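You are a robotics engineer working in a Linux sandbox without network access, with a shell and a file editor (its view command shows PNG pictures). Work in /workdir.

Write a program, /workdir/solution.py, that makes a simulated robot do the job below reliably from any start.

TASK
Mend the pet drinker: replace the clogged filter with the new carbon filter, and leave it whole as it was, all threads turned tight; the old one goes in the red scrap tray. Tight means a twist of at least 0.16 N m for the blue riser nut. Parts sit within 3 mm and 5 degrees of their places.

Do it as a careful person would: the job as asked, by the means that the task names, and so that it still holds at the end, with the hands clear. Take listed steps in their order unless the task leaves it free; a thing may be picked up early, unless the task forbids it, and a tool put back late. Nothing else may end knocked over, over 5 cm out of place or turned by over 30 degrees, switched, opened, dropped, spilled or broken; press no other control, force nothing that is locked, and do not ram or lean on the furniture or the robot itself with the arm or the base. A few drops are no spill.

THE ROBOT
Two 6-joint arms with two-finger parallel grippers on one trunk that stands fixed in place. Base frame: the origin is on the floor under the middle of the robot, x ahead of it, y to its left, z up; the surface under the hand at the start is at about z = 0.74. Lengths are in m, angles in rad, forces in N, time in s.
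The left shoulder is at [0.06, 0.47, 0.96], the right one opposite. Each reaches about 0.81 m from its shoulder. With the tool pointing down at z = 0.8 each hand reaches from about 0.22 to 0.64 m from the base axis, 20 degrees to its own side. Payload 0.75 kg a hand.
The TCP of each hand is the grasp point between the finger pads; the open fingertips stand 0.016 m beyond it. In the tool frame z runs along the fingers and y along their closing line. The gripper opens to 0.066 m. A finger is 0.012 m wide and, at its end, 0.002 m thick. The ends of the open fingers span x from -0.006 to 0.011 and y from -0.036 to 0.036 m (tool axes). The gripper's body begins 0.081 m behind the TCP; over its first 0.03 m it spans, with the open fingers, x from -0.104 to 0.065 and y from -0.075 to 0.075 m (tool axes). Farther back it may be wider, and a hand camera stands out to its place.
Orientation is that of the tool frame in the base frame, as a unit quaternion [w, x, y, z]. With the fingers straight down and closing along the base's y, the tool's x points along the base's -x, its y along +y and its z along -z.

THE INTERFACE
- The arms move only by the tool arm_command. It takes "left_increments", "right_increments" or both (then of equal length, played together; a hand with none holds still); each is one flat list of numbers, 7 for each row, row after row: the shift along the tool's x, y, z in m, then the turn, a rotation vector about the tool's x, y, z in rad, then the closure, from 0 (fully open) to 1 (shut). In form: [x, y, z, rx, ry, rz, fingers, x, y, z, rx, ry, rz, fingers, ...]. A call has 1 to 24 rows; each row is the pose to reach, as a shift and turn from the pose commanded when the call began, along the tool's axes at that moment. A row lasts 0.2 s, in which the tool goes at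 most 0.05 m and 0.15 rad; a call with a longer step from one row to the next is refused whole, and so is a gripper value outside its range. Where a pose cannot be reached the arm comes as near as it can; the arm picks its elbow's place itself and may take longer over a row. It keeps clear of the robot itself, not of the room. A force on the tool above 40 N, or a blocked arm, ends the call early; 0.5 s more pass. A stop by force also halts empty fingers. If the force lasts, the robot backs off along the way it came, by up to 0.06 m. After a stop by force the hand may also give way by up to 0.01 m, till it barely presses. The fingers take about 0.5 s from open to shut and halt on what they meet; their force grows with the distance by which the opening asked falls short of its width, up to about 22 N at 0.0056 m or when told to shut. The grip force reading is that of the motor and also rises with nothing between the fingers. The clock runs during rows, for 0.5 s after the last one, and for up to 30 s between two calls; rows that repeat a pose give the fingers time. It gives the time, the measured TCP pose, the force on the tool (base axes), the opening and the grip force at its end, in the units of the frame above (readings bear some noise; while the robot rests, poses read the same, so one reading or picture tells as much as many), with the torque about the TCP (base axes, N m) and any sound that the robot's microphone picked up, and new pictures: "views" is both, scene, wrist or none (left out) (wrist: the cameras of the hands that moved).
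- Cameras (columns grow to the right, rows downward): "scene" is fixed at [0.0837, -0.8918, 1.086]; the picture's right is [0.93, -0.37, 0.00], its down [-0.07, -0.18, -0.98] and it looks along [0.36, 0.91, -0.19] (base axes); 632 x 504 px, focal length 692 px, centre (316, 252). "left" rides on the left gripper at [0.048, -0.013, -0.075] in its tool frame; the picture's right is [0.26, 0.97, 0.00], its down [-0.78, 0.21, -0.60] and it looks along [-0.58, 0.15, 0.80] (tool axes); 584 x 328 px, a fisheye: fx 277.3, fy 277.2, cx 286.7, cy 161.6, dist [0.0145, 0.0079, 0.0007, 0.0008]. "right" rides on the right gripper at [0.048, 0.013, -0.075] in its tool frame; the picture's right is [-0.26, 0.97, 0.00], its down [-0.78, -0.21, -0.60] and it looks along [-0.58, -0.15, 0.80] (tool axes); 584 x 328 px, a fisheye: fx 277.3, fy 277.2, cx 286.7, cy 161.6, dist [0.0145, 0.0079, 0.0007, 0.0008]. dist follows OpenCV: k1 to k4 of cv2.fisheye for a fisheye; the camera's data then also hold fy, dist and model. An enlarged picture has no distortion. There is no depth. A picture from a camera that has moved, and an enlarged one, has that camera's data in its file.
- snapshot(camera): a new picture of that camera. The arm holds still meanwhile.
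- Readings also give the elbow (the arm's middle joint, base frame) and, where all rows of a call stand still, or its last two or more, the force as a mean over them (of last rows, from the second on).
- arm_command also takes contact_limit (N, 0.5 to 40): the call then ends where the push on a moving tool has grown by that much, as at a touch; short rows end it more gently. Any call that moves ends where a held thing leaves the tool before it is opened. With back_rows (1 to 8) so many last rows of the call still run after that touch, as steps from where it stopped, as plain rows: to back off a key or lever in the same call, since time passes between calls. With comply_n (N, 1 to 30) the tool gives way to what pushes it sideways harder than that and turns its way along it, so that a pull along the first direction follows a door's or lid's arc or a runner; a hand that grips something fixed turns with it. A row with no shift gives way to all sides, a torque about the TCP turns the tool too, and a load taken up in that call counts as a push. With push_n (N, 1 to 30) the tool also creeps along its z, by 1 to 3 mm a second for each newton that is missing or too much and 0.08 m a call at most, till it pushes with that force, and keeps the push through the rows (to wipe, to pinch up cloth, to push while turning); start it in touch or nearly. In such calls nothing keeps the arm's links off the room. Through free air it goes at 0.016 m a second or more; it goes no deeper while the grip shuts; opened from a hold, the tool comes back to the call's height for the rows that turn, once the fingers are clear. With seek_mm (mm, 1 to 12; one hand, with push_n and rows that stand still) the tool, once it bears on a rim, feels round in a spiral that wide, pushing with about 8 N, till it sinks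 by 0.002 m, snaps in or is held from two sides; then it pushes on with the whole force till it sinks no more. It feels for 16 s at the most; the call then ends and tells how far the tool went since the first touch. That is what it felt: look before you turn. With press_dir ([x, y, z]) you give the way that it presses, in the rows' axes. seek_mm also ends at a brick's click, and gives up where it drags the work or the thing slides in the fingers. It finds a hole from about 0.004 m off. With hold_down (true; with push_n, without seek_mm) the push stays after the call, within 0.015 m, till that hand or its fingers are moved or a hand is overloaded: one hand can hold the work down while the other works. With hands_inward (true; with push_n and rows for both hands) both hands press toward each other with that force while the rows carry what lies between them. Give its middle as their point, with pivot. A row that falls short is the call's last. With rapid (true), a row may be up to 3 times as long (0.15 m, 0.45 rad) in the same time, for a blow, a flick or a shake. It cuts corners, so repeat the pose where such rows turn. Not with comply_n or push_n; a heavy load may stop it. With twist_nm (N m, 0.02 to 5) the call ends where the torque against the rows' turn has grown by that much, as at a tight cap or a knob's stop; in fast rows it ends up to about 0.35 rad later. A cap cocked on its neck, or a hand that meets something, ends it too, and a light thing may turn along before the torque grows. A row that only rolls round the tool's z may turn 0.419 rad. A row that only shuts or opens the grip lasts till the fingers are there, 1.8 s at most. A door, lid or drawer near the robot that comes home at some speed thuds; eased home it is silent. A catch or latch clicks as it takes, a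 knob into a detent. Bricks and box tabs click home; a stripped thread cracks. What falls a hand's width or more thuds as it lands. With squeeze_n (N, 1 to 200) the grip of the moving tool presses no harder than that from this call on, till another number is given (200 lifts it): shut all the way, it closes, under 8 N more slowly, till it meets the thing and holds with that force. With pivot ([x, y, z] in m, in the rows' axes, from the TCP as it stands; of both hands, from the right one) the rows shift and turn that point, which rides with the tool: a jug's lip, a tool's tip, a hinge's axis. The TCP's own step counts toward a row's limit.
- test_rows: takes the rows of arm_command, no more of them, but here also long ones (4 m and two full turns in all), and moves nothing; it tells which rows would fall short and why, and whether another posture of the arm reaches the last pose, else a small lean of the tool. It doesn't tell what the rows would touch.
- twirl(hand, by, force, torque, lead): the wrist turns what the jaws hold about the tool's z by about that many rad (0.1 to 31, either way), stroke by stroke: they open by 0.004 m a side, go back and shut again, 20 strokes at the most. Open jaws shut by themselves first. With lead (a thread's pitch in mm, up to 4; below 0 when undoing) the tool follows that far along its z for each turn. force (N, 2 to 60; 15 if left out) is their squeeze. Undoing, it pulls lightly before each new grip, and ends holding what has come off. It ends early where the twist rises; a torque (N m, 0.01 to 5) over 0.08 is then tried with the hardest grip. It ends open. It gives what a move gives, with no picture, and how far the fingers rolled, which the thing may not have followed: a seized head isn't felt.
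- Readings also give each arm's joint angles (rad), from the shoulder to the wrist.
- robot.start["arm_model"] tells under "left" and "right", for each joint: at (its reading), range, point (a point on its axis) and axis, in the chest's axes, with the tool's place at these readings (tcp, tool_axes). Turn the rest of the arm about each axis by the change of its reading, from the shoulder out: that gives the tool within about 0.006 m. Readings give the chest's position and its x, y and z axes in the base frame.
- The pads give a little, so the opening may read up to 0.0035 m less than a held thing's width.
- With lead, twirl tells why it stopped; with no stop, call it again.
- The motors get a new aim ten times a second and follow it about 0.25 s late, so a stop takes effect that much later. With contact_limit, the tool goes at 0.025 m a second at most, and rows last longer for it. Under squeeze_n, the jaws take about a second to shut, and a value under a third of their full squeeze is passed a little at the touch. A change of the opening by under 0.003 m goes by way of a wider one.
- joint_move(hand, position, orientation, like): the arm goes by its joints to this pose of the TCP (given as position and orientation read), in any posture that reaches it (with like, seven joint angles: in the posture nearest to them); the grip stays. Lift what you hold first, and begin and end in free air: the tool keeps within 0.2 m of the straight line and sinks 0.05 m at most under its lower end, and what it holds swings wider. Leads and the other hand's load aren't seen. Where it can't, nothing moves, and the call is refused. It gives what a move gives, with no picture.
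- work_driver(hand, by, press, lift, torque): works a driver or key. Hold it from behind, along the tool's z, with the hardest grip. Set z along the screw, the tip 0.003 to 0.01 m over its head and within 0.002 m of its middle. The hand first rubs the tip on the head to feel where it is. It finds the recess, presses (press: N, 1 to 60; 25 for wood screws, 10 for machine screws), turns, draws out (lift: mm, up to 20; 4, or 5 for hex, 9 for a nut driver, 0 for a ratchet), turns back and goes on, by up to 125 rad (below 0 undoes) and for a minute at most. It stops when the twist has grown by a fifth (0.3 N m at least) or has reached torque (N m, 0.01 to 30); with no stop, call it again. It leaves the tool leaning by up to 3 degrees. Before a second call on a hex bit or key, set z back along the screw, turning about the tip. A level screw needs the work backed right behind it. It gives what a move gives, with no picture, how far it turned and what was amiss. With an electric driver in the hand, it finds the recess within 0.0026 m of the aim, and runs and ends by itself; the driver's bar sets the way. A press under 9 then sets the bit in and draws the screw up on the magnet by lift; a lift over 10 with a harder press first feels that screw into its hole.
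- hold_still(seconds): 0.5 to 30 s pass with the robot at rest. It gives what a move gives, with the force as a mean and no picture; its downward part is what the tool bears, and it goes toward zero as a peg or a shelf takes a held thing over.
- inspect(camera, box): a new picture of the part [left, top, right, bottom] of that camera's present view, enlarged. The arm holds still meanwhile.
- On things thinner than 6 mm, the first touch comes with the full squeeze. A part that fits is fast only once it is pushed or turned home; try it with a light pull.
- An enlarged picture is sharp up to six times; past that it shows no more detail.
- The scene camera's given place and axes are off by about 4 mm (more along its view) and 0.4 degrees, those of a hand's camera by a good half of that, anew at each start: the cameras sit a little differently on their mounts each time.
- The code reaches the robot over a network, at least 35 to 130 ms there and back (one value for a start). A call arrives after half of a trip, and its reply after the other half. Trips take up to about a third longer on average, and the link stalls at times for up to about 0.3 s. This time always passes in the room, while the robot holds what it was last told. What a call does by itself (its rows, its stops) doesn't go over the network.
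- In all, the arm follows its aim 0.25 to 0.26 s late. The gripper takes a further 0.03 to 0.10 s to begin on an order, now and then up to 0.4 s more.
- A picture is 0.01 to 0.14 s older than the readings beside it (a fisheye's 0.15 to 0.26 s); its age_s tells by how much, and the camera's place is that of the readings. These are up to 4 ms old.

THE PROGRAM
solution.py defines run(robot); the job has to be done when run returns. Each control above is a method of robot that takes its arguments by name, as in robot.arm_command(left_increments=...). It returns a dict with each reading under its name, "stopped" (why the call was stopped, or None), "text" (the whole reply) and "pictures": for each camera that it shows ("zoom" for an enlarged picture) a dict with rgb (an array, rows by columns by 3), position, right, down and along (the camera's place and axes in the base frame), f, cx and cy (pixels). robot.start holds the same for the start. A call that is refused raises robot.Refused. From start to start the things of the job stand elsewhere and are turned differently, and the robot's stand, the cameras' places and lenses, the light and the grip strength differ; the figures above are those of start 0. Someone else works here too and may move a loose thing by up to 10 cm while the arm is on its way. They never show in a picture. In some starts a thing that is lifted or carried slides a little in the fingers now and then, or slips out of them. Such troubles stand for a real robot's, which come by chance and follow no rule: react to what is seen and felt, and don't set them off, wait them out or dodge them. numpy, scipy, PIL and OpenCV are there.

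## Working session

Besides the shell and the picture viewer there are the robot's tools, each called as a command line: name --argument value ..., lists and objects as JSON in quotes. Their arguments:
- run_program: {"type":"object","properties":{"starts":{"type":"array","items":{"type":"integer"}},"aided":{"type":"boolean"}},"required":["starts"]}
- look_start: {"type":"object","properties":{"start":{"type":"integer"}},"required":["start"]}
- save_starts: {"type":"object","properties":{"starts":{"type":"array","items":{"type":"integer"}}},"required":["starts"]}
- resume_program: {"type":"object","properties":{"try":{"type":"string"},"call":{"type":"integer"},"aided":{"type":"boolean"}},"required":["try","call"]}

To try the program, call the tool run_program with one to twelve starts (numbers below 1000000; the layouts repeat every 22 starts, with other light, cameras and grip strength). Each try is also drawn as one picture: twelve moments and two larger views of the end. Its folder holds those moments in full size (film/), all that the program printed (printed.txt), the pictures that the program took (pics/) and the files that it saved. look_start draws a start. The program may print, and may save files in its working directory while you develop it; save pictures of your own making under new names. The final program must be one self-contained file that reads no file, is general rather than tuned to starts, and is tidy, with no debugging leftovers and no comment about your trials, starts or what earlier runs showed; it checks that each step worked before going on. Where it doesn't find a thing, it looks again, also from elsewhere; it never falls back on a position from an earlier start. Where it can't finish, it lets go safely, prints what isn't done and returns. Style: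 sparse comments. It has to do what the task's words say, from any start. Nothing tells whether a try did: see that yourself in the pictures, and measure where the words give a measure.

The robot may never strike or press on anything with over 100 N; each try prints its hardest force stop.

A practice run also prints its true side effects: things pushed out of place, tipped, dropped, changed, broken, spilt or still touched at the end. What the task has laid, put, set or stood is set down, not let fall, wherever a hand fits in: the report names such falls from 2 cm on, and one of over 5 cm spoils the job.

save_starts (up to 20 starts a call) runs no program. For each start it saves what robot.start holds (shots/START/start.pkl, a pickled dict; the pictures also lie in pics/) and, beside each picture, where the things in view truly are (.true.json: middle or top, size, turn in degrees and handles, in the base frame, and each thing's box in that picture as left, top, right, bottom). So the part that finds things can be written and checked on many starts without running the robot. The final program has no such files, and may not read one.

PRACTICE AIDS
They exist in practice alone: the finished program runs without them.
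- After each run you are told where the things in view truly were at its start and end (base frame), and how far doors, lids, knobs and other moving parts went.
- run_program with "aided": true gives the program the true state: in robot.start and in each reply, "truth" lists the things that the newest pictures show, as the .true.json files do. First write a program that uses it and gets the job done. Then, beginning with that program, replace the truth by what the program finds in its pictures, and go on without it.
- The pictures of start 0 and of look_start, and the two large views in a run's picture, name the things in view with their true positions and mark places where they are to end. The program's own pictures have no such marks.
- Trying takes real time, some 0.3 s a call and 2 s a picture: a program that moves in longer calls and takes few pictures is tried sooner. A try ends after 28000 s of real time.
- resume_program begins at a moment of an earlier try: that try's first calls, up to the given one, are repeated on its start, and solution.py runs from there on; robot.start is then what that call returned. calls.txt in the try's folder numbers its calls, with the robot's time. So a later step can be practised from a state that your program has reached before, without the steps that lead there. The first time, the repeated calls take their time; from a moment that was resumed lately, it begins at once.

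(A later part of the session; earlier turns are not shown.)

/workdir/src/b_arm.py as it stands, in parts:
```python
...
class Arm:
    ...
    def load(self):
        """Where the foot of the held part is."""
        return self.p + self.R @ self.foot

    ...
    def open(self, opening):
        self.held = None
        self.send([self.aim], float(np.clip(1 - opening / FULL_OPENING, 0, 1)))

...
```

```bash
cd /workdir; cat > my/res3.py <<'E'
import pickle,glob,numpy as np,sys
np.set_printoptions(precision=1,suppress=True,linewidth=200)
R=[]
for r in sorted(glob.glob('runs/%s/res.pkl'%sys.argv[1])):
    for o in pickle.load(open(r,'rb')):
        if 'tilt_after' in o: o['run']=r.split('start')[1][:-8]; R.append(o)
for kind in (0,1,2):
    print('kind',kind)
    L=[o for o in R if o['kind']==kind]
    def key(o):
        if kind==0:
            pre=[x for x,F in [(o['start'],0)]+o['steps'] if x[2]>-.0005 and F<3]; return np.hypot(*pre[-1][:2]) if pre else 0,pre[-1] if pre else o['start']
        return np.hypot(*o['e']),np.r_[o['e'],0]
    for o in sorted(L,key=lambda o:key(o)[0]):
        x,F=o['steps'][-1]; ok=x[2]<-.0045 or (x[2]<-.003 and F<3)
        print(' %2s %s r %.1f'%(o['run'],'in ' if ok else 'BLK',key(o)[0]*1e3),key(o)[1][:2]*1e3,'end',x*1e3,'F',[F for _,F in o['steps']][-2:],'tilt %.0f'%np.linalg.norm(o['tilt_after']-o['tilt']),'tank %.1f'%(1e3*np.linalg.norm(o['tank_after']-o['tank'])),'%.0fs'%o['t'] if kind==2 else '')
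E
python3 my/res3.py '017*'; grep -h '!!' runs/017_start{2,7}/trace.txt | cut -c1-260 | head -20
```

```text
kind 0
  8 BLK r 0.1 [-0.1  0.1] end [-1.   0.6 -0.5] F [0.9, 0.7] tilt 1 tank 0.6 
 14 BLK r 0.3 [-0.2 -0.3] end [-0.2 -0.3  1. ] F [0.4, 0.6] tilt 0 tank 0.1 
  2 in  r 0.5 [ 0.1 -0.5] end [-0.   0.4 -6.4] F [1.5, 1.6] tilt 0 tank 0.1 
  8 BLK r 0.6 [0.5 0.3] end [ 0.3 -0.9 -1.2] F [0.7, 1.2] tilt 3 tank 3.8 
  7 in  r 0.6 [-0.4 -0.4] end [-0.8 -0.3 -7.1] F [0.1, 1.6] tilt 1 tank 0.1 
  8 in  r 0.7 [-0.3  0.6] end [ 1.1  0.4 -4.6] F [0.4, 0.6] tilt 1 tank 0.1 
  7 BLK r 0.8 [-0.6 -0.6] end [-0.6 -0.6  1.4] F [-0.6, -1.2] tilt 0 tank 0.2 
  2 in  r 0.8 [-0.1 -0.8] end [ 0.2 -0.1 -5.6] F [-0.4, 1.2] tilt 1 tank 0.4 
 20 in  r 0.9 [0.  0.9] end [ 0.3  1.  -7.3] F [-0.7, 0.5] tilt 1 tank 0.4 
 14 BLK r 1.0 [ 1.  -0.1] end [ 0.7  0.2 -1.5] F [0.9, 0.6] tilt 1 tank 0.3 
  2 in  r 1.0 [0.6 0.8] end [-0.2 -0.3 -3.3] F [0.1, 1.4] tilt 1 tank 1.3 
 13 BLK r 1.1 [-0.1 -1.1] end [ 0.3 -1.3 -2.1] F [-0.7, -0.9] tilt 1 tank 0.3 
  7 BLK r 1.1 [ 0.4 -1.1] end [ 0.4 -1.1  2.1] F [0.3, 1.4] tilt 2 tank 0.5 
  7 in  r 1.1 [1.  0.4] end [ 1.4  0.4 -8. ] F [0.6, 0.5] tilt 6 tank 0.4 
 14 in  r 1.4 [-0.9 -1. ] end [-0.5 -0.3 -6.3] F [0.4, 1.5] tilt 1 tank 0.2 
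 15 in  r 1.5 [0.2 1.5] end [-0.3  0.2 -6.2] F [-0.5, 0.9] tilt 1 tank 0.5 
 15 in  r 1.6 [-0.3 -1.5] end [ 0.2 -0.9 -6.5] F [1.3] tilt 0 tank 0.3 
  8 BLK r 1.6 [ 1.6 -0. ] end [ 1.6 -0.   3.7] F [0.4, 0.2] tilt 1 tank 0.1 
 13 in  r 1.6 [-1.6  0. ] end [-0.7  1.  -5. ] F [0.4, 1.0] tilt 0 tank 0.2 
 13 BLK r 1.6 [1.6 0.3] end [-0.2  1.5 -2.7] F [0.9, 4.8] tilt 1 tank 0.6 
 21 BLK r 1.8 [-1.8  0.1] end [-1.8  0.1 -0.3] F [0.8, 0.2] tilt 1 tank 0.2 
 15 BLK r 1.8 [ 1.3 -1.2] end [ 1.7 -1.5 -2.6] F [0.9, 4.4] tilt 0 tank 0.1 
 21 in  r 1.8 [ 0.1 -1.8] end [-0.6 -0.3 -4.8] F [1.2, 1.0] tilt 1 tank 1.0 
 20 in  r 1.8 [-1.4 -1.2] end [-0.8 -0.1 -6.1] F [1.5, 0.7] tilt 1 tank 0.2 
 20 in  r 1.8 [1.3 1.3] end [ 0.4  0.5 -8. ] F [-1.4, 0.1] tilt 2 tank 0.1 
  2 BLK r 1.9 [ 1.9 -0.2] end [ 1.5 -0.4 -1.4] F [-0.5, -0.1] tilt 1 tank 0.1 
 21 in  r 1.9 [1.8 0.7] end [-0.3  1.1 -6.3] F [0.7, 1.2] tilt 1 tank 0.3 
  2 BLK r 2.0 [2. 0.] end [ 2.6 -0.3 -2.3] F [-0.3, 7.2] tilt 2 tank 0.2 
 14 in  r 2.0 [ 1.5 -1.4] end [ 1.  -0.1 -6. ] F [-0.1, 1.1] tilt 1 tank 0.1 
  8 BLK r 2.0 [ 1.2 -1.6] end [ 1.4 -1.9 -2.3] F [0.9, 7.6] tilt 1 tank 0.2 
 15 in  r 2.1 [ 1.5 -1.5] end [ 0.8 -0.3 -8.2] F [0.6, -0.3] tilt 1 tank 0.2 
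 14 in  r 2.3 [2.2 0.5] end [ 1.   0.3 -6.1] F [1.0, 1.6] tilt 1 tank 0.7 
 21 in  r 2.4 [-2.3 -0.5] end [-0.8  0.  -9.6] F [0.6, 0.1] tilt 1 tank 0.2 
 20 in  r 2.4 [-2.4  0.2] end [-0.6 -0.6 -3. ] F [-1.0, 0.5] tilt 0 tank 0.7 
 21 in  r 2.5 [-1.9  1.5] end [-0.9  0.6 -3.2] F [2.7, 0.5] tilt 1 tank 0.5 
 21 BLK r 2.5 [ 0.9 -2.4] end [ 1.3 -1.8 -1.7] F [0.9, -0.2] tilt 1 tank 0.7 
  7 in  r 2.6 [2.5 0.6] end [ 1.9  0.  -4.4] F [2.5, 1.3] tilt 7 tank 0.3 
 13 BLK r 2.7 [ 2.4 -1.3] end [ 2.9 -0.5 -2.2] F [2.9, 4.8] tilt 1 tank 0.4 
  7 BLK r 2.7 [-2.5  0.8] end [-1.5  0.3 -2.8] F [2.3, 4.2] tilt 1 tank 0.1 
 13 BLK r 2.7 [-1.7  2.1] end [-1.7  2.1  9. ] F [-1.9, -2.0] tilt 1 tank 0.3 
  8 BLK r 2.7 [-1.3  2.3] end [-0.5  1.2 -3. ] F [2.7, 3.8] tilt 1 tank 0.0 
 14 in  r 2.8 [-1.8 -2.1] end [-0.3  0.9 -7.8] F [0.2, 0.0] tilt 1 tank 1.1 
 13 BLK r 2.9 [-1.7 -2.3] end [-0.2 -1.2 -3. ] F [0.4, 3.0] tilt 0 tank 0.2 
  2 in  r 3.0 [-1.5 -2.5] end [-0.7 -0.4 -5.4] F [1.9, 0.3] tilt 1 tank 0.4 
 15 in  r 3.0 [-2.5  1.5] end [-1.1  0.3 -3.2] F [2.2, 1.3] tilt 1 tank 0.1 
 20 in  r 3.0 [-1.7  2.4] end [-0.5  1.1 -5.4] F [3.1, 2.9] tilt 0 tank 0.2 
 15 BLK r 3.4 [-2.2 -2.5] end [-0.8 -1.5 -3. ] F [0.8, 0.2] tilt 1 tank 0.0 
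kind 1
 14 in  r 0.0 [-0.  0.] end [-0.5 -0.8 -4.1] F [-0.9, 1.6] tilt 2 tank 0.0 
 13 in  r 0.1 [0.1 0.1] end [ -0.5   1.  -10.6] F [0.2, 0.0] tilt 0 tank 0.1 
 15 BLK r 0.1 [-0.1 -0.1] end [-0.7 -1.7 -2.5] F [1.0, 0.5] tilt 1 tank 1.4 
  8 in  r 0.2 [-0.  -0.2] end [-1.2  0.4 -9.2] F [0.4, 0.1] tilt 1 tank 0.5 
 20 in  r 0.2 [-0.2 -0.1] end [ -0.1   0.8 -11.6] F [-1.4, 1.1] tilt 1 tank 0.2 
  2 in  r 0.3 [ 0.2 -0.1] end [-0.6 -0.  -7.8] F [0.1, 0.0] tilt 0 tank 0.3 
  8 in  r 0.4 [ 0.  -0.4] end [ 0.  -0.8 -7.2] F [1.7, 0.4] tilt 1 tank 0.2 
  2 in  r 0.4 [ 0.4 -0.1] end [ 0.1  0.4 -7.9] F [1.2, 1.0] tilt 1 tank 0.1 
 13 in  r 0.4 [ 0.1 -0.4] end [-0.7  0.3 -7.6] F [-0.4, -2.4] tilt 1 tank 0.5 
 15 in  r 0.4 [ 0.4 -0.1] end [ -0.6  -0.7 -10.4] F [1.8, 0.8] tilt 1 tank 0.3 
 13 in  r 0.4 [ 0.4 -0.1] end [-1.  -0.1 -7. ] F [-0.9, 0.1] tilt 0 tank 0.3 
 13 BLK r 0.5 [ 0.  -0.5] end [-0.8  0.1 -2.6] F [0.2, 0.7] tilt 1 tank 0.4 
  7 in  r 0.5 [-0.1 -0.5] end [ -0.1   0.6 -14.5] F [0.5, -1.5] tilt 0 tank 0.4 
  7 in  r 0.5 [0.3 0.4] end [ 1.7  0.6 -3. ] F [-0.4, 1.4] tilt 5 tank 0.2 
 21 BLK r 0.7 [0.4 0.6] end [-1.2  2.1 -1. ] F [-1.4, 0.8] tilt 1 tank 0.3 
 14 in  r 0.8 [ 0.7 -0.4] end [-0.5  0.3 -8.5] F [0.7, -1.5] tilt 1 tank 0.1 
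 14 in  r 1.0 [ 0.9 -0.4] end [-0.4 -0.7 -5.2] F [-0.3, 0.1] tilt 0 tank 0.4 
  8 in  r 1.1 [ 1.  -0.3] end [ 0.  -0.8 -6.2] F [0.1, 0.8] tilt 0 tank 0.2 
 20 in  r 1.1 [-1.1 -0.2] end [ -1.2   0.5 -20.4] F [-0.2, 1.2] tilt 1 tank 0.1 
  8 in  r 1.1 [1.1 0.3] end [ 0.2 -0.8 -6. ] F [1.4, 0.6] tilt 1 tank 0.5 
 20 in  r 1.3 [-0.  -1.3] end [ -0.7   0.2 -15.4] F [-1.3, 0.3] tilt 0 tank 0.3 
  8 in  r 1.4 [-0.9 -1. ] end [-0.7  0.3 -8.2] F [2.6, 1.2] tilt 0 tank 0.2 
 21 in  r 1.4 [-1.3 -0.4] end [-1.2  0.6 -7.8] F [-0.2, -1.3] tilt 0 tank 0.2 
  2 in  r 1.4 [1. 1.] end [-0.3 -0.4 -4.2] F [0.5, 0.5] tilt 0 tank 0.1 
 21 BLK r 1.4 [0.9 1.2] end [ 0.1 -0.4 -0.1] F [-0.1, 0.0] tilt 1 tank 0.0 
  7 in  r 1.5 [ 1.4 -0.6] end [  0.5   0.1 -16.8] F [-1.5, 1.2] tilt 3 tank 0.2 
  7 in  r 1.5 [1.  1.1] end [  0.2   1.  -20.1] F [-0.8, 0.5] tilt 1 tank 0.2 
 15 in  r 1.6 [ 1.3 -0.9] end [-0.5 -0.7 -7.8] F [-1.7, 0.5] tilt 1 tank 0.4 
 20 in  r 1.7 [-1.7  0. ] end [-0.5  0.5 -9.8] F [0.1, 0.0] tilt 0 tank 0.3 
 14 in  r 1.7 [ 0.4 -1.6] end [-0.1 -0.9 -4.9] F [0.3, 0.3] tilt 3 tank 0.3 
 13 BLK r 1.7 [-0.5 -1.7] end [-1.2 -0.6 -1.2] F [-0.1, -0.9] tilt 0 tank 0.5 
 14 in  r 1.9 [-0.4 -1.9] end [-0.2 -1.1 -6.9] F [2.3, 1.8] tilt 1 tank 0.3 
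 14 in  r 1.9 [-0.8  1.7] end [-1.   0.7 -6.1] F [1.7, 0.7] tilt 3 tank 0.6 
  7 in  r 2.0 [0.9 1.7] end [ 0.5  0.9 -9.7] F [0.1, 0.3] tilt 1 tank 0.3 
 21 BLK r 2.0 [-1.2  1.6] end [-2.5  3.5 -0.2] F [-0.7, -0.4] tilt 0 tank 0.8 
 15 in  r 2.0 [ 1.8 -0.9] end [  0.3  -0.4 -17.9] F [1.2, 2.0] tilt 2 tank 0.2 
  2 in  r 2.0 [2.  0.2] end [ 1.   0.8 -6.4] F [1.1, -0.2] tilt 1 tank 0.1 
 13 in  r 2.0 [-0.3  2. ] end [-0.6  0.9 -6.1] F [1.5, -1.2] tilt 0 tank 0.3 
  2 in  r 2.1 [-1.5  1.4] end [-0.5  0.8 -4.2] F [0.2, -0.8] tilt 0 tank 0.1 
  2 in  r 2.1 [ 1.5 -1.5] end [ -0.   -0.3 -11.3] F [-0.2, 0.0] tilt 1 tank 0.3 
  8 in  r 2.2 [0.1 2.2] end [-0.3  0.9 -5.9] F [2.4, 1.8] tilt 0 tank 0.4 
 20 in  r 2.3 [-2.2 -0.7] end [-1.3  0.3 -7.2] F [-1.3, -2.7] tilt 6 tank 0.2 
 21 BLK r 2.4 [0.7 2.2] end [1.3 3.  1.8] F [0.4, -0.8] tilt 1 tank 0.6 
 15 in  r 2.4 [-1.4 -1.9] end [-0.5 -0.2 -7.7] F [0.4, 0.7] tilt 1 tank 0.3 
 15 in  r 2.4 [2.1 1.2] end [ 2.   0.7 -7.3] F [0.4, -1.7] tilt 11 tank 0.2 
 21 in  r 2.4 [-2.4  0.4] end [-1.1  1.1 -5.4] F [-0.8, -2.9] tilt 1 tank 0.4 
  7 BLK r 3.0 [ 2.1 -2.1] end [ 3.  -2.4 -1.5] F [3.7, 3.8] tilt 7 tank 0.1 
kind 2
  8 in  r 0.1 [0.1 0. ] end [  1.2  -0.6 -22.7] F [1.0, 3.7] tilt 1 tank 0.4 19s
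 20 in  r 0.1 [-0.  -0.1] end [ -0.9   2.7 -20. ] F [0.0, 2.9] tilt 2 tank 0.2 19s
 15 in  r 0.4 [-0.3  0.1] end [ -0.1   0.6 -21.8] F [-0.6, -1.4] tilt 1 tank 0.6 20s
 15 in  r 0.5 [ 0.5 -0.1] end [ -0.7   2.5 -21.7] F [0.2, -1.7] tilt 2 tank 0.8 20s
 21 in  r 0.6 [-0.5 -0.2] end [  0.1  -0.3 -22.8] F [1.3, 1.5] tilt 1 tank 0.2 7s
 13 in  r 0.6 [ 0.6 -0.1] end [ -4.1   0.3 -21.3] F [-0.4, -1.8] tilt 2 tank 0.1 19s
  7 in  r 0.7 [0.1 0.7] end [  0.2   0.3 -22.2] F [0.9, 9.1] tilt 1 tank 0.1 19s
 21 in  r 0.8 [-0.6  0.6] end [ -4.6   0.9 -19.9] F [0.1, -2.3] tilt 1 tank 0.4 19s
 14 in  r 0.9 [-0.8  0.4] end [ -0.1   0.1 -22. ] F [0.7, 4.3] tilt 2 tank 0.9 20s
  7 in  r 0.9 [ 0.8 -0.4] end [  1.3  -0.5 -21.1] F [0.1, 3.3] tilt 9 tank 0.0 5s
  7 in  r 1.0 [-0.9  0.4] end [ -0.2   2.  -21.4] F [0.4, 0.7] tilt 8 tank 0.5 19s
 14 in  r 1.0 [-1.   0.1] end [ -0.2  -0.4 -22.3] F [0.6, 1.3] tilt 1 tank 0.4 19s
 20 in  r 1.0 [1.  0.3] end [  0.7   0.6 -22.4] F [0.7, 12.0] tilt 1 tank 0.1 19s
 13 in  r 1.1 [0.4 1. ] end [  0.7   0.6 -22.6] F [1.5, 1.8] tilt 0 tank 0.1 5s
 13 in  r 1.1 [-0.7  0.8] end [ -0.1  -0.3 -22.9] F [0.6, 5.9] tilt 3 tank 0.3 19s
 13 in  r 1.1 [-1.1 -0.2] end [  0.9  -0.3 -22.4] F [-0.1, 1.7] tilt 4 tank 0.3 19s
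 13 in  r 1.1 [1.1 0.3] end [ -0.7   0.1 -21.9] F [0.2, 1.6] tilt 1 tank 0.2 14s
  8 in  r 1.2 [0.5 1.1] end [  1.6   0.2 -22.5] F [-1.3, 2.0] tilt 1 tank 0.4 5s
 21 in  r 1.3 [-1.2 -0.4] end [ -2.    0.9 -22. ] F [0.4, 0.2] tilt 1 tank 0.9 20s
 15 in  r 1.3 [1.2 0.4] end [  2.9  -0.3 -10.4] F [1.9, 1.6] tilt 18 tank 0.6 6s
  7 in  r 1.3 [ 1.1 -0.6] end [  0.5  -0.4 -14.6] F [-1.0, 3.5] tilt 6 tank 0.2 4s
 20 in  r 1.5 [-1.1  1.1] end [ -0.7   0.1 -22.6] F [1.0, 8.2] tilt 2 tank 0.5 20s
  2 in  r 1.6 [-1.5 -0.4] end [  0.6   1.2 -21.8] F [0.5, 7.2] tilt 1 tank 1.4 20s
 14 in  r 1.7 [ 1.4 -1.1] end [  1.   -0.3 -21.4] F [1.1, 2.5] tilt 5 tank 0.2 5s
  2 in  r 1.7 [-1.7  0.5] end [ -0.5   0.5 -22. ] F [1.4, 7.8] tilt 1 tank 0.2 19s
 15 in  r 1.9 [-1.8  0.4] end [ -1.1   4.2 -21. ] F [0.1, -1.9] tilt 2 tank 1.5 19s
 21 in  r 1.9 [-1.   1.5] end [  0.4   0.7 -22.7] F [-1.2, 6.2] tilt 2 tank 0.4 19s
  2 in  r 2.1 [-1.2 -1.7] end [  0.4  -0.7 -22.3] F [1.1, 0.9] tilt 1 tank 0.1 12s
 14 in  r 2.1 [-1.1  1.8] end [ -0.6   0.  -22.1] F [0.3, 0.1] tilt 1 tank 0.4 21s
  2 in  r 2.1 [-0.7 -1.9] end [  0.6  -0.3 -21.5] F [-0.5, 0.5] tilt 0 tank 0.3 10s
  2 in  r 2.1 [-2.   0.8] end [ -0.5  -0.1 -21.9] F [0.5, 4.0] tilt 1 tank 0.2 19s
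 20 in  r 2.2 [0.6 2.1] end [ -0.4  -0.8 -22.5] F [0.2, 8.7] tilt 1 tank 1.1 19s
  8 in  r 2.2 [-2.1  0.7] end [ -0.1   0.  -22.2] F [0.0, 7.6] tilt 0 tank 3.1 20s
 21 in  r 2.3 [-2.3 -0. ] end [  0.5   0.3 -22.3] F [0.1, 0.3] tilt 1 tank 0.5 19s
  7 in  r 2.3 [ 0.1 -2.3] end [  0.9  -1.1 -21.7] F [0.5, 2.7] tilt 3 tank 0.4 11s
  8 in  r 2.4 [-2.1 -1.2] end [  0.   -0.3 -22.5] F [0.0, 0.4] tilt 1 tank 0.2 7s
  8 in  r 2.5 [-2.1 -1.3] end [  0.2  -1.8 -22.5] F [0.9, 6.6] tilt 2 tank 0.5 20s
 14 in  r 2.7 [-2.4 -1.1] end [  0.2  -0.7 -22.2] F [1.3, 2.4] tilt 1 tank 0.0 6s
 20 in  r 2.8 [-2.3  1.5] end [ -0.3   0.9 -22.6] F [0.7, 5.0] tilt 3 tank 0.6 20s
 15 in  r 2.9 [-2.4  1.7] end [  1.   -0.9 -22.2] F [1.0, 1.2] tilt 2 tank 0.3 5s
 11   17    !! None heard: pop
 47   90    !! None the left tool went since the first touch: [-0.0002, 0.0021, 0.0001]
 73  144    !! None the left tool went since the first touch: [-0.001, 0.0011, 0.0001]
 93  182    !! stopped in row 3 (left hand): it sank and bears again, or is held from two sides; the commanded pose is now the measured one the left tool went since the first touch: [0.0005, 0.0011, -0.0197]
119  237    !! None the left tool went since the first touch: [-0.0005, -0.0001, 0.0001]
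137  274    !! stopped in row 3 (left hand): it sank and bears again, or is held from two sides; the commanded pose is now the measured one the left tool went since the first touch: [-0.0002, 0.0021, -0.0211]
162  315    !! stopped in row 3 (left hand): it sank and bears again, or is held from two sides; the commanded pose is now the measured one the left tool went since the first touch: [-0.0014, -0.0001, -0.0199]
 17   24    !! None heard: pop
 79  123    !! stopped in row 3 (left hand): it sank and bears again, or is held from two sides; the commanded pose is now the measured one the left tool went since the first touch: [-0.0009, 0.0026, -0.0215]
122  206    !! None the left tool went since the first touch: [-0.0011, 0.0022, 0.0004]
170  280    !! stopped in row 3 (left hand): it sank and bears again, or is held from two sides; the commanded pose is now the measured one the left tool went since the first touch: [-0.0001, 0.001, -0.0186]
213  347    !! stopped in row 3 (left hand): it sank and bears again, or is held from two sides; the commanded pose is now the measured one the left tool went since the first touch: [-0.0007, 0.0008, -0.0114]
276  462    !! None the left tool went since the first touch: [-0.001, 0.0017, -0.0005]
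299  500    !! stopped in row 3 (left hand): it sank and bears again, or is held from two sides; the commanded pose is now the measured one the left tool went since the first touch: [0.0, 0.0014, -0.0192]
```

```bash
cd /workdir && grep -A14 "^257  434" runs/015_start8/trace.txt | cut -c1-170; echo; sed -n '/^157/,$p' runs/015_start14/trace.txt | head -40 | cut -c1-190; echo; grep -B22 -A14 "TROUBLE in over" runs/015_start15/trace.txt | cut -c1-190
```

```text
257  434       . l 6 [478.9 154.2 881.7] j7 0.60 op 27.3 F [0.8, -0.5, 0.2] Tz 0.08
257  434   TROUBLE in slip_on the dish sticks on the riser
257  434 TROUBLE in fit the dish sticks on the riser
257  434 free_hand
258  436       . l 6 [477.  154.4 932.7] j7 0.61 op 27.3 F [0.3, -1.6, -2.6] Tz -0.02
258  436   park left 0.0
258  436   set_down left [0.522, 0.367, 0.749] 
259  439       . l 15 [524.  364.  815.8] j7 0.18 op 27.3 F [0.4, -1.1, 0.3] Tz 0.02
260  439     see dish [523.7 363.5 791.5] (array([-0.,  0., -0.]), array([0.7, 1.4]), 'yaw 3.1 sup 1.00') ([0.523, 0.363, 0.8], -89.0, 2) 0.1s
261  441       . l 4 [522.1 363.4 782.4] j7 0.20 op 27.3 F [0.4, -0.5, 0.6] Tz 0.01
262  442       . l 2 [519.3 365.4 780.5] j7 0.21 op 27.3 F [-3.2, 0.8, 0.1] Tz -0.01
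263  443       . l 2 [524.1 365.7 782.4] j7 0.20 op 27.3 F [-4.0, 0.2, -0.1] Tz 0.04
264  444       . l 5 [524.5 366.4 772.3] j7 0.19 op 27.3 F [-1.1, 0.2, 8.3] Tz -0.07
264  444   let_go left 0.811
265  447       . l 1 [525.  365.8 772.3] j7 0.19 op 41.3 F [1.9, -1.2, 0.9] Tz 0.01
266  448       . l 4 [524.  367.9 808.2] j7 0.19 op 41.3 F [-0.9, 0.5, -1.3] Tz -0.02
267  449       . l 1 [524.8 367.4 809.4] j7 0.19 op 66.0 F [-0.8, 0.5, -0.8] Tz -0.07
268  449     see dish [524.3 366.4 749. ] (array([ 0.9, -0.7, -0.9]), array([-0.6,  0.4]), 'yaw 2.5 sup 1.00') ([0.524, 0.365, 0.757], -89.0, 0) 0.1s

157  283     see clogged filter [338.5  98.7 749. ] (array([-0.3,  0.9,  1.3]), array([ 0.2, -0. ]), 'yaw 29.5 sup 1.00') ([0.34, 0.102, 0.76], -92.0, 0) 0.2s
157  283 scrap clogged filter
157  283   over right clogged filter 0.175
158  288       . l 17 [295.7 419.8 971.8] j7 0.14 op 65.6 F [0.5, -0.5, -1.5] Tz 0.02
159  293       . r 24 [340.4  95.6 814. ] j7 -0.03 op 66.1 F [-3.1, -7.5, 0.6] Tz -0.06
160  293     see clogged filter [338.1  99.6 749. ] (array([-0.8,  5.8,  2.5]), array([1.3, 0.7]), 'yaw 26.3 sup 0.99') ([0.34, 0.102, 0.76], -92.0, 0) 0.3s
160  293   over_tray  0.07
161  297       . r 15 [517.9 -96.5 859.6] j7 -0.05 op 66.1 F [-4.6, -3.5, -0.5] Tz -0.01
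162  297     see tray [518.1 -94.4 749. ] (array([  7.2, -10.6,   0.6]), array([-0.3, -0.1]), 'yaw 42.3 sup 0.93') ([0.525, -0.108, 0.764], -90.0, 0) 0.2s
162  297   over right clogged filter 0.297
163  301       . r 15 [332.9 105.8 822.9] j7 -0.04 op 66.1 F [-3.0, -6.8, 0.1] Tz -0.05
164  301     see clogged filter [338.7 106.1 749. ] None ([0.34, 0.102, 0.76], -92.0, 0) 0.7s
164  301     see clogged filter [338.7 106.1 749. ] None ([0.34, 0.102, 0.76], -92.0, 0) 0.7s
164  301   locate clogged filter
164  301   search clogged filter [0.339, 0.106, 0.749] 
165  308       . r 24 [ 299.6 -421.   974.5] j7 0.11 op 66.1 F [0.4, 0.1, -1.2] Tz -0.02
166  312       . l 17 [301.5 108.6 946.7] j7 0.97 op 65.6 F [-2.3, 3.5, -1.3] Tz -0.03
167  312     see clogged filter [338.7 106.1 749. ] (array([-2.7, -6.1,  0.9]), array([1.3, 0.5]), 'yaw 26.3 sup 1.00') ([0.34, 0.102, 0.76], -92.0, 0) 0.3s
168  317       . l 17 [297.5 417.9 972.3] j7 0.15 op 65.6 F [2.8, -1.8, 0.6] Tz 0.04
169  323       . r 24 [330.4  94.2 815.9] j7 -0.06 op 66.1 F [-3.1, -5.5, -0.7] Tz -0.03
170  323     see clogged filter [335.9 100.  749. ] None ([0.34, 0.102, 0.76], -92.0, 0) 0.5s
170  323     see clogged filter [335.9 100.  749. ] None ([0.34, 0.102, 0.76], -92.0, 0) 0.7s
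170  323   locate clogged filter
170  323   search clogged filter [0.336, 0.1, 0.749] 
171  330       . r 24 [ 298.4 -420.2  973.4] j7 0.11 op 66.1 F [-0.7, 0.3, -1.5] Tz -0.07
172  334       . l 17 [298.  101.7 947.1] j7 0.98 op 65.6 F [-2.5, 3.3, -0.4] Tz -0.03
173  334     see clogged filter [335.9 100.  749. ] (array([0. , 0. , 1.3]), array([1.7, 0.8]), 'yaw 25.9 sup 1.00') ([0.34, 0.102, 0.76], -92.0, 0) 0.3s
174  338       . l 17 [299.1 419.2 972.5] j7 0.14 op 65.6 F [2.4, -2.0, 0.7] Tz 0.01
175  344       . r 24 [333.6  93.4 817.6] j7 -0.05 op 66.1 F [-3.8, -5.6, 1.1] Tz -0.05
176  344     see clogged filter [336.  100.1 749. ] None ([0.34, 0.102, 0.76], -92.0, 0) 0.7s
176  344     see clogged filter [336.  100.1 749. ] None ([0.34, 0.102, 0.76], -92.0, 0) 0.8s
176  344   locate clogged filter
176  344   search clogged filter [0.336, 0.1, 0.749] 
177  351       . r 24 [ 299.4 -420.4  973.6] j7 0.10 op 66.1 F [0.1, 0.2, -2.1] Tz -0.03
178  355       . l 17 [296.3 101.2 947.1] j7 0.99 op 65.6 F [-0.7, 2.5, -0.3] Tz -0.05
179  355     see clogged filter [336.  100.1 749. ] (array([0. , 0.2, 1. ]), array([1.6, 0.8]), 'yaw 25.0 sup 1.00') ([0.34, 0.102, 0.76], -92.0, 0) 0.2s
180  360       . l 17 [299.8 419.7 972. ] j7 0.15 op 65.6 F [2.0, -1.3, 0.4] Tz 0.02
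181  365       . r 24 [334.3  97.6 816.6] j7 -0.05 op 66.1 F [-2.5, -6.1, 0.4] Tz -0.07
182  365     see clogged filter [336.  100.2 749. ] None ([0.34, 0.102, 0.76], -92.0, 0) 0.6s
182  365     see clogged filter [336.  100.2 749. ] None ([0.34, 0.102, 0.76], -92.0, 0) 0.5s

159  268       . l 2 [427.5  44.4 833.6] j7 0.90 op 45.0 F [1.1, 0.4, -2.6] Tz 0.04
160  269       . l 2 [430.1  41.3 837.7] j7 0.89 op 45.0 F [2.8, -2.4, -2.0] Tz 0.03
161  270       . l 2 [426.7  44.9 833.4] j7 0.89 op 45.0 F [1.2, -1.6, 0.0] Tz -0.03
162  271       . l 1 [425.1  43.6 833.1] j7 0.89 op 24.8 F [1.1, -1.6, 2.0] Tz -0.01
163  273       . l 4 [426.2  42.9 842.1] j7 0.89 op 24.8 F [-1.3, 1.3, -2.0] Tz -0.02
164  275       . l 11 [426.9  43.7 931. ] j7 0.88 op 24.8 F [-4.0, 4.2, -1.4] Tz 0.06
164  275   park left
164  275   set_down left [0.282, 0.091, 0.749] 
165  279       . l 13 [280.6  92.8 819.5] j7 1.12 op 24.8 F [-0.5, -0.5, 1.1] Tz -0.02
166  279     see clogged filter [284.2  92.  793.5] (array([-1.7,  0.5, -0.7]), array([-1.5,  1.2]), 'yaw -28.8 sup 1.00') ([0.286, 0.103, 0.804], -90.0, 2) 0.2s
167  280       . l 4 [280.5  89.4 784.4] j7 1.12 op 24.8 F [-1.6, 3.5, 0.4] Tz -0.05
168  282       . l 4 [280.6  88.9 775.6] j7 1.12 op 24.8 F [0.3, 0.4, 6.3] Tz -0.02
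168  282   let_go left 0.817
169  283       . l 1 [279.9  90.  773.2] j7 1.12 op 38.6 F [-0.9, 0.3, 2.5] Tz -0.07
170  284       . l 4 [280.2  89.4 814.3] j7 1.11 op 38.7 F [0.6, 0.6, -3.0] Tz 0.0
171  285       . l 1 [280.2  89.2 814.6] j7 1.11 op 65.7 F [0.0, -0.8, -1.8] Tz 0.01
172  285     see clogged filter [282.1  88.8 749. ] (array([-0.5,  1. , -0.1]), array([0.4, 0.7]), 'yaw 26.4 sup 1.00') ([0.285, 0.101, 0.76], -90.0, 0) 0.3s
172  285 scrap clogged filter
172  285   over right clogged filter 0.175
173  290       . l 17 [298.8 418.3 971.2] j7 0.20 op 65.7 F [0.1, -0.9, -1.5] Tz 0.01
174  295       . r 24 [279.5  85.1 809.2] j7 0.39 op 65.9 F [0.4, 0.0, 0.9] Tz 0.01
175  295     see clogged filter [281.7  89.7 749. ] (array([13.8,  5.5,  1.7]), array([-0.3,  0.5]), 'yaw -24.7 sup 0.93') ([0.285, 0.101, 0.76], -90.0, 0) 0.3s
175  295   TROUBLE in over the clogged filter has to be reached in another way
175  295 TROUBLE in scrap the clogged filter has to be reached in another way
175  295 free_hand
176  296       . r 1 [279.5  84.6 807.6] j7 0.39 op 65.9 F [-0.5, -0.3, 1.2] Tz 0.03
177  298       . r 6 [279.2  82.3 857.6] j7 0.38 op 65.9 F [0.4, 1.7, -2.3] Tz -0.03
177  298 scrap clogged filter
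177  298   over right clogged filter 0.297
178  301       . r 9 [295.3  95.9 825. ] j7 0.82 op 65.9 F [0.2, 1.0, 0.9] Tz 0.04
179  301     see clogged filter [295.2  95.8 749. ] (array([ 0.4, -1.3,  0.5]), array([-1.1, -0.6]), 'yaw -29.7 sup 1.00') ([0.285, 0.101, 0.76], -90.0, 0) 0.2s
179  301   over_tray  0.07
180  306       . r 21 [ 467.9 -271.4  849.7] j7 0.52 op 65.9 F [-1.9, -1.7, 0.4] Tz -0.02
181  306     see tray [ 470.7 -273.6  749. ] (array([-0.7, 13.2, -0.8]), array([ 1. , -0.1]), 'yaw -40.9 sup 0.81') ([0.475, -0.258, 0.764], -90.0, 0) 0.4s
181  306   over right clogged filter 0.297
182  311       . r 21 [294.5  91.8 816. ] j7 0.84 op 65.9 F [1.5, 0.6, 1.3] Tz 0.01
183  311     see clogged filter [294.1  93.7 749. ] (array([0.4, 0.4, 0.6]), array([-0.1, -0. ]), 'yaw -27.0 sup 1.00') ([0.285, 0.101, 0.76], -90.0, 0) 0.3s
```

```bash
cd /workdir && grep -h "left the tool" runs/*/trace.txt runs/*/printed.txt 2>/dev/null | cut -c1-250; grep -l "left the tool" runs/*/* 2>/dev/null; grep -B22 -A2 "left the tool" runs/017_start20/trace.txt | cut -c1-200; grep -c REGRIP runs/017_*/trace.txt; python3 - <<'E'
from PIL import Image
im=Image.open('runs/017_start20/film.png'); print(im.size)
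E
```

```text
447  719    !! stopped in row 13 (left hand): the held thing left the tool; the commanded pose is now the measured one heard: thud
160  320    !! stopped in row 2 (left hand): the held thing left the tool; the commanded pose is now the measured one 
   [25 arm_command] stopped in row 2 (left hand): the held thing left the tool; the commanded pose is now the measured one stopped in row 2 (left hand): the held thing left the tool; the commanded pose is now the measured one
runs/008_start0/printed.txt
runs/013_start0/solution.py
runs/013_start1/solution.py
runs/013_start16/solution.py
runs/013_start19/solution.py
runs/013_start3/solution.py
runs/013_start9/solution.py
runs/013_start9/trace.txt
runs/014_start0/solution.py
runs/014_start16/solution.py
runs/014_start19/solution.py
runs/014_start9/solution.py
runs/015_start10/solution.py
runs/015_start11/solution.py
runs/015_start13/solution.py
runs/015_start14/solution.py
runs/015_start15/solution.py
runs/015_start18/solution.py
runs/015_start2/solution.py
runs/015_start20/solution.py
runs/015_start21/solution.py
runs/015_start4/solution.py
runs/015_start7/solution.py
runs/015_start8/solution.py
runs/016_start19/solution.py
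runs/016_start21/solution.py
runs/017_start13/solution.py
runs/017_start14/solution.py
runs/017_start15/solution.py
runs/017_start2/solution.py
runs/017_start20/solution.py
runs/017_start20/trace.txt
runs/017_start21/solution.py
runs/017_start7/solution.py
runs/017_start8/solution.py
145  279       . l 3 [429.   49.7 917.6] j7 0.87 op 22.2 F [-3.9, 4.8, -1.0] Tz -0.08
146  280       . l 3 [429.7  50.3 916.6] j7 0.86 op 22.2 F [5.5, -5.4, 0.5] Tz 0.0
146  280 TRIAL 0 [-2.3  0. ] [(array([-2.4,  0.2,  0.6]), -0.8), (array([-1.8, -0.8, -1.9]), 0.5), (array([-1.3, -1. , -2.4]), 1.7), (array([-1.4, -1.3, -1.9]), 0.2), (array([-1. , -1.7, -2.1]), 1.1),
147  281       . l 3 [430.9  50.5 932.4] j7 0.86 op 22.2 F [-4.7, 4.9, -0.9] Tz 0.04
148  281     see leaf [432.3  50.6 907.8] (array([ 0. , -0. ,  0.1]), array([-0.3,  0.2]), 'yaw -14.1 sup 0.95') ([0.429, 0.05, 0.915], -101.0, 1) 0.2s
148  281     see dish [431.6  51.  843. ] (array([ 0.7, -0.1,  0.4]), array([ 0.1, -0.1]), 'yaw 13.8 sup 1.00') ([0.429, 0.051, 0.851], -89.0, 0) 0.1s
149  282       . l 2 [430.2  50.  924.1] j7 0.86 op 22.2 F [-1.9, 1.9, 0.9] Tz 0.0
150  288       . l 24 [430.8  51.  916.6] j7 0.86 op 22.2 F [0.3, -0.6, -1.4] Tz -0.03
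151  293       . l 24 [431.   51.2 907.9] j7 0.87 op 22.2 F [1.9, -1.4, 1.1] Tz 0.01
151  293 TRIAL 1 [-0.2 -0.1] [(array([-0.3,  0.4, -2.9]), -1.4), (array([ -0.1,   0.8, -11.6]), 1.1)]
152  294       . l 4 [430.5  51.5 929.1] j7 0.86 op 22.2 F [-4.5, 4.8, -1.2] Tz 0.0
153  294     see leaf [431.6  52.  904.6] (array([ 0.,  0., -0.]), array([ 0.4, -0.6]), 'yaw -14.1 sup 0.97') ([0.428, 0.052, 0.912], -102.0, 1) 0.3s
153  294     see dish [432.2  50.9 843. ] (array([-0. ,  0.2, -0.1]), array([ 0.1, -0.1]), 'yaw 13.8 sup 1.00') ([0.429, 0.051, 0.851], -89.0, 0) 0.1s
154  296       . l 2 [430.6  49.7 922.4] j7 0.86 op 22.2 F [4.8, -5.9, 1.2] Tz 0.05
155  297       . l 3 [430.4  50.1 918.9] j7 0.86 op 22.2 F [4.9, -6.6, 0.0] Tz -0.01
156  316    !! None the left tool went since the first touch: [-0.0017, 0.0033, 0.0005]
156  316       . l 3 [429.7  54.3 899.5] j7 0.86 op 22.1 F [9.0, -10.0, 2.9] Tz -0.01
157  316       . l 1 [429.5  54.4 899.6] j7 0.87 op 22.1 F [7.2, -7.6, 1.0] Tz -0.04
157  316 TRIAL 2 [-0.  -0.1] [(array([-0.8, -0.6, -0.6]), 0.0), (array([ -0.9,   2.7, -20. ]), 2.9)]
158  318       . l 5 [425.4  60.  925.5] j7 0.87 op 22.1 F [1.6, 0.4, -1.9] Tz 0.03
159  318     see leaf [426.5  60.2 901. ] (array([ 0.4, -0. , -1.1]), array([-1.5,  0.4]), 'yaw -14.9 sup 0.96') ([0.424, 0.06, 0.907], -102.0, 3) 0.2s
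159  318     see dish [432.2  51.1 843. ] (array([-0.1,  0.1, -0.2]), array([0.2, 0. ]), 'yaw 13.7 sup 1.00') ([0.43, 0.051, 0.851], -89.0, 0) 0.1s
160  320    !! stopped in row 2 (left hand): the held thing left the tool; the commanded pose is now the measured one 
160  320       . l 2 [427.4  49.4 927.8] j7 0.86 op 0.0 F [4.2, -4.4, 1.2] Tz 0.01
160  320 Traceback (most recent call last):
runs/017_start13/trace.txt:0
runs/017_start14/trace.txt:2
runs/017_start15/trace.txt:2
runs/017_start2/trace.txt:0
runs/017_start20/trace.txt:1
runs/017_start21/trace.txt:0
runs/017_start7/trace.txt:6
runs/017_start8/trace.txt:0
(1280, 1000)
```

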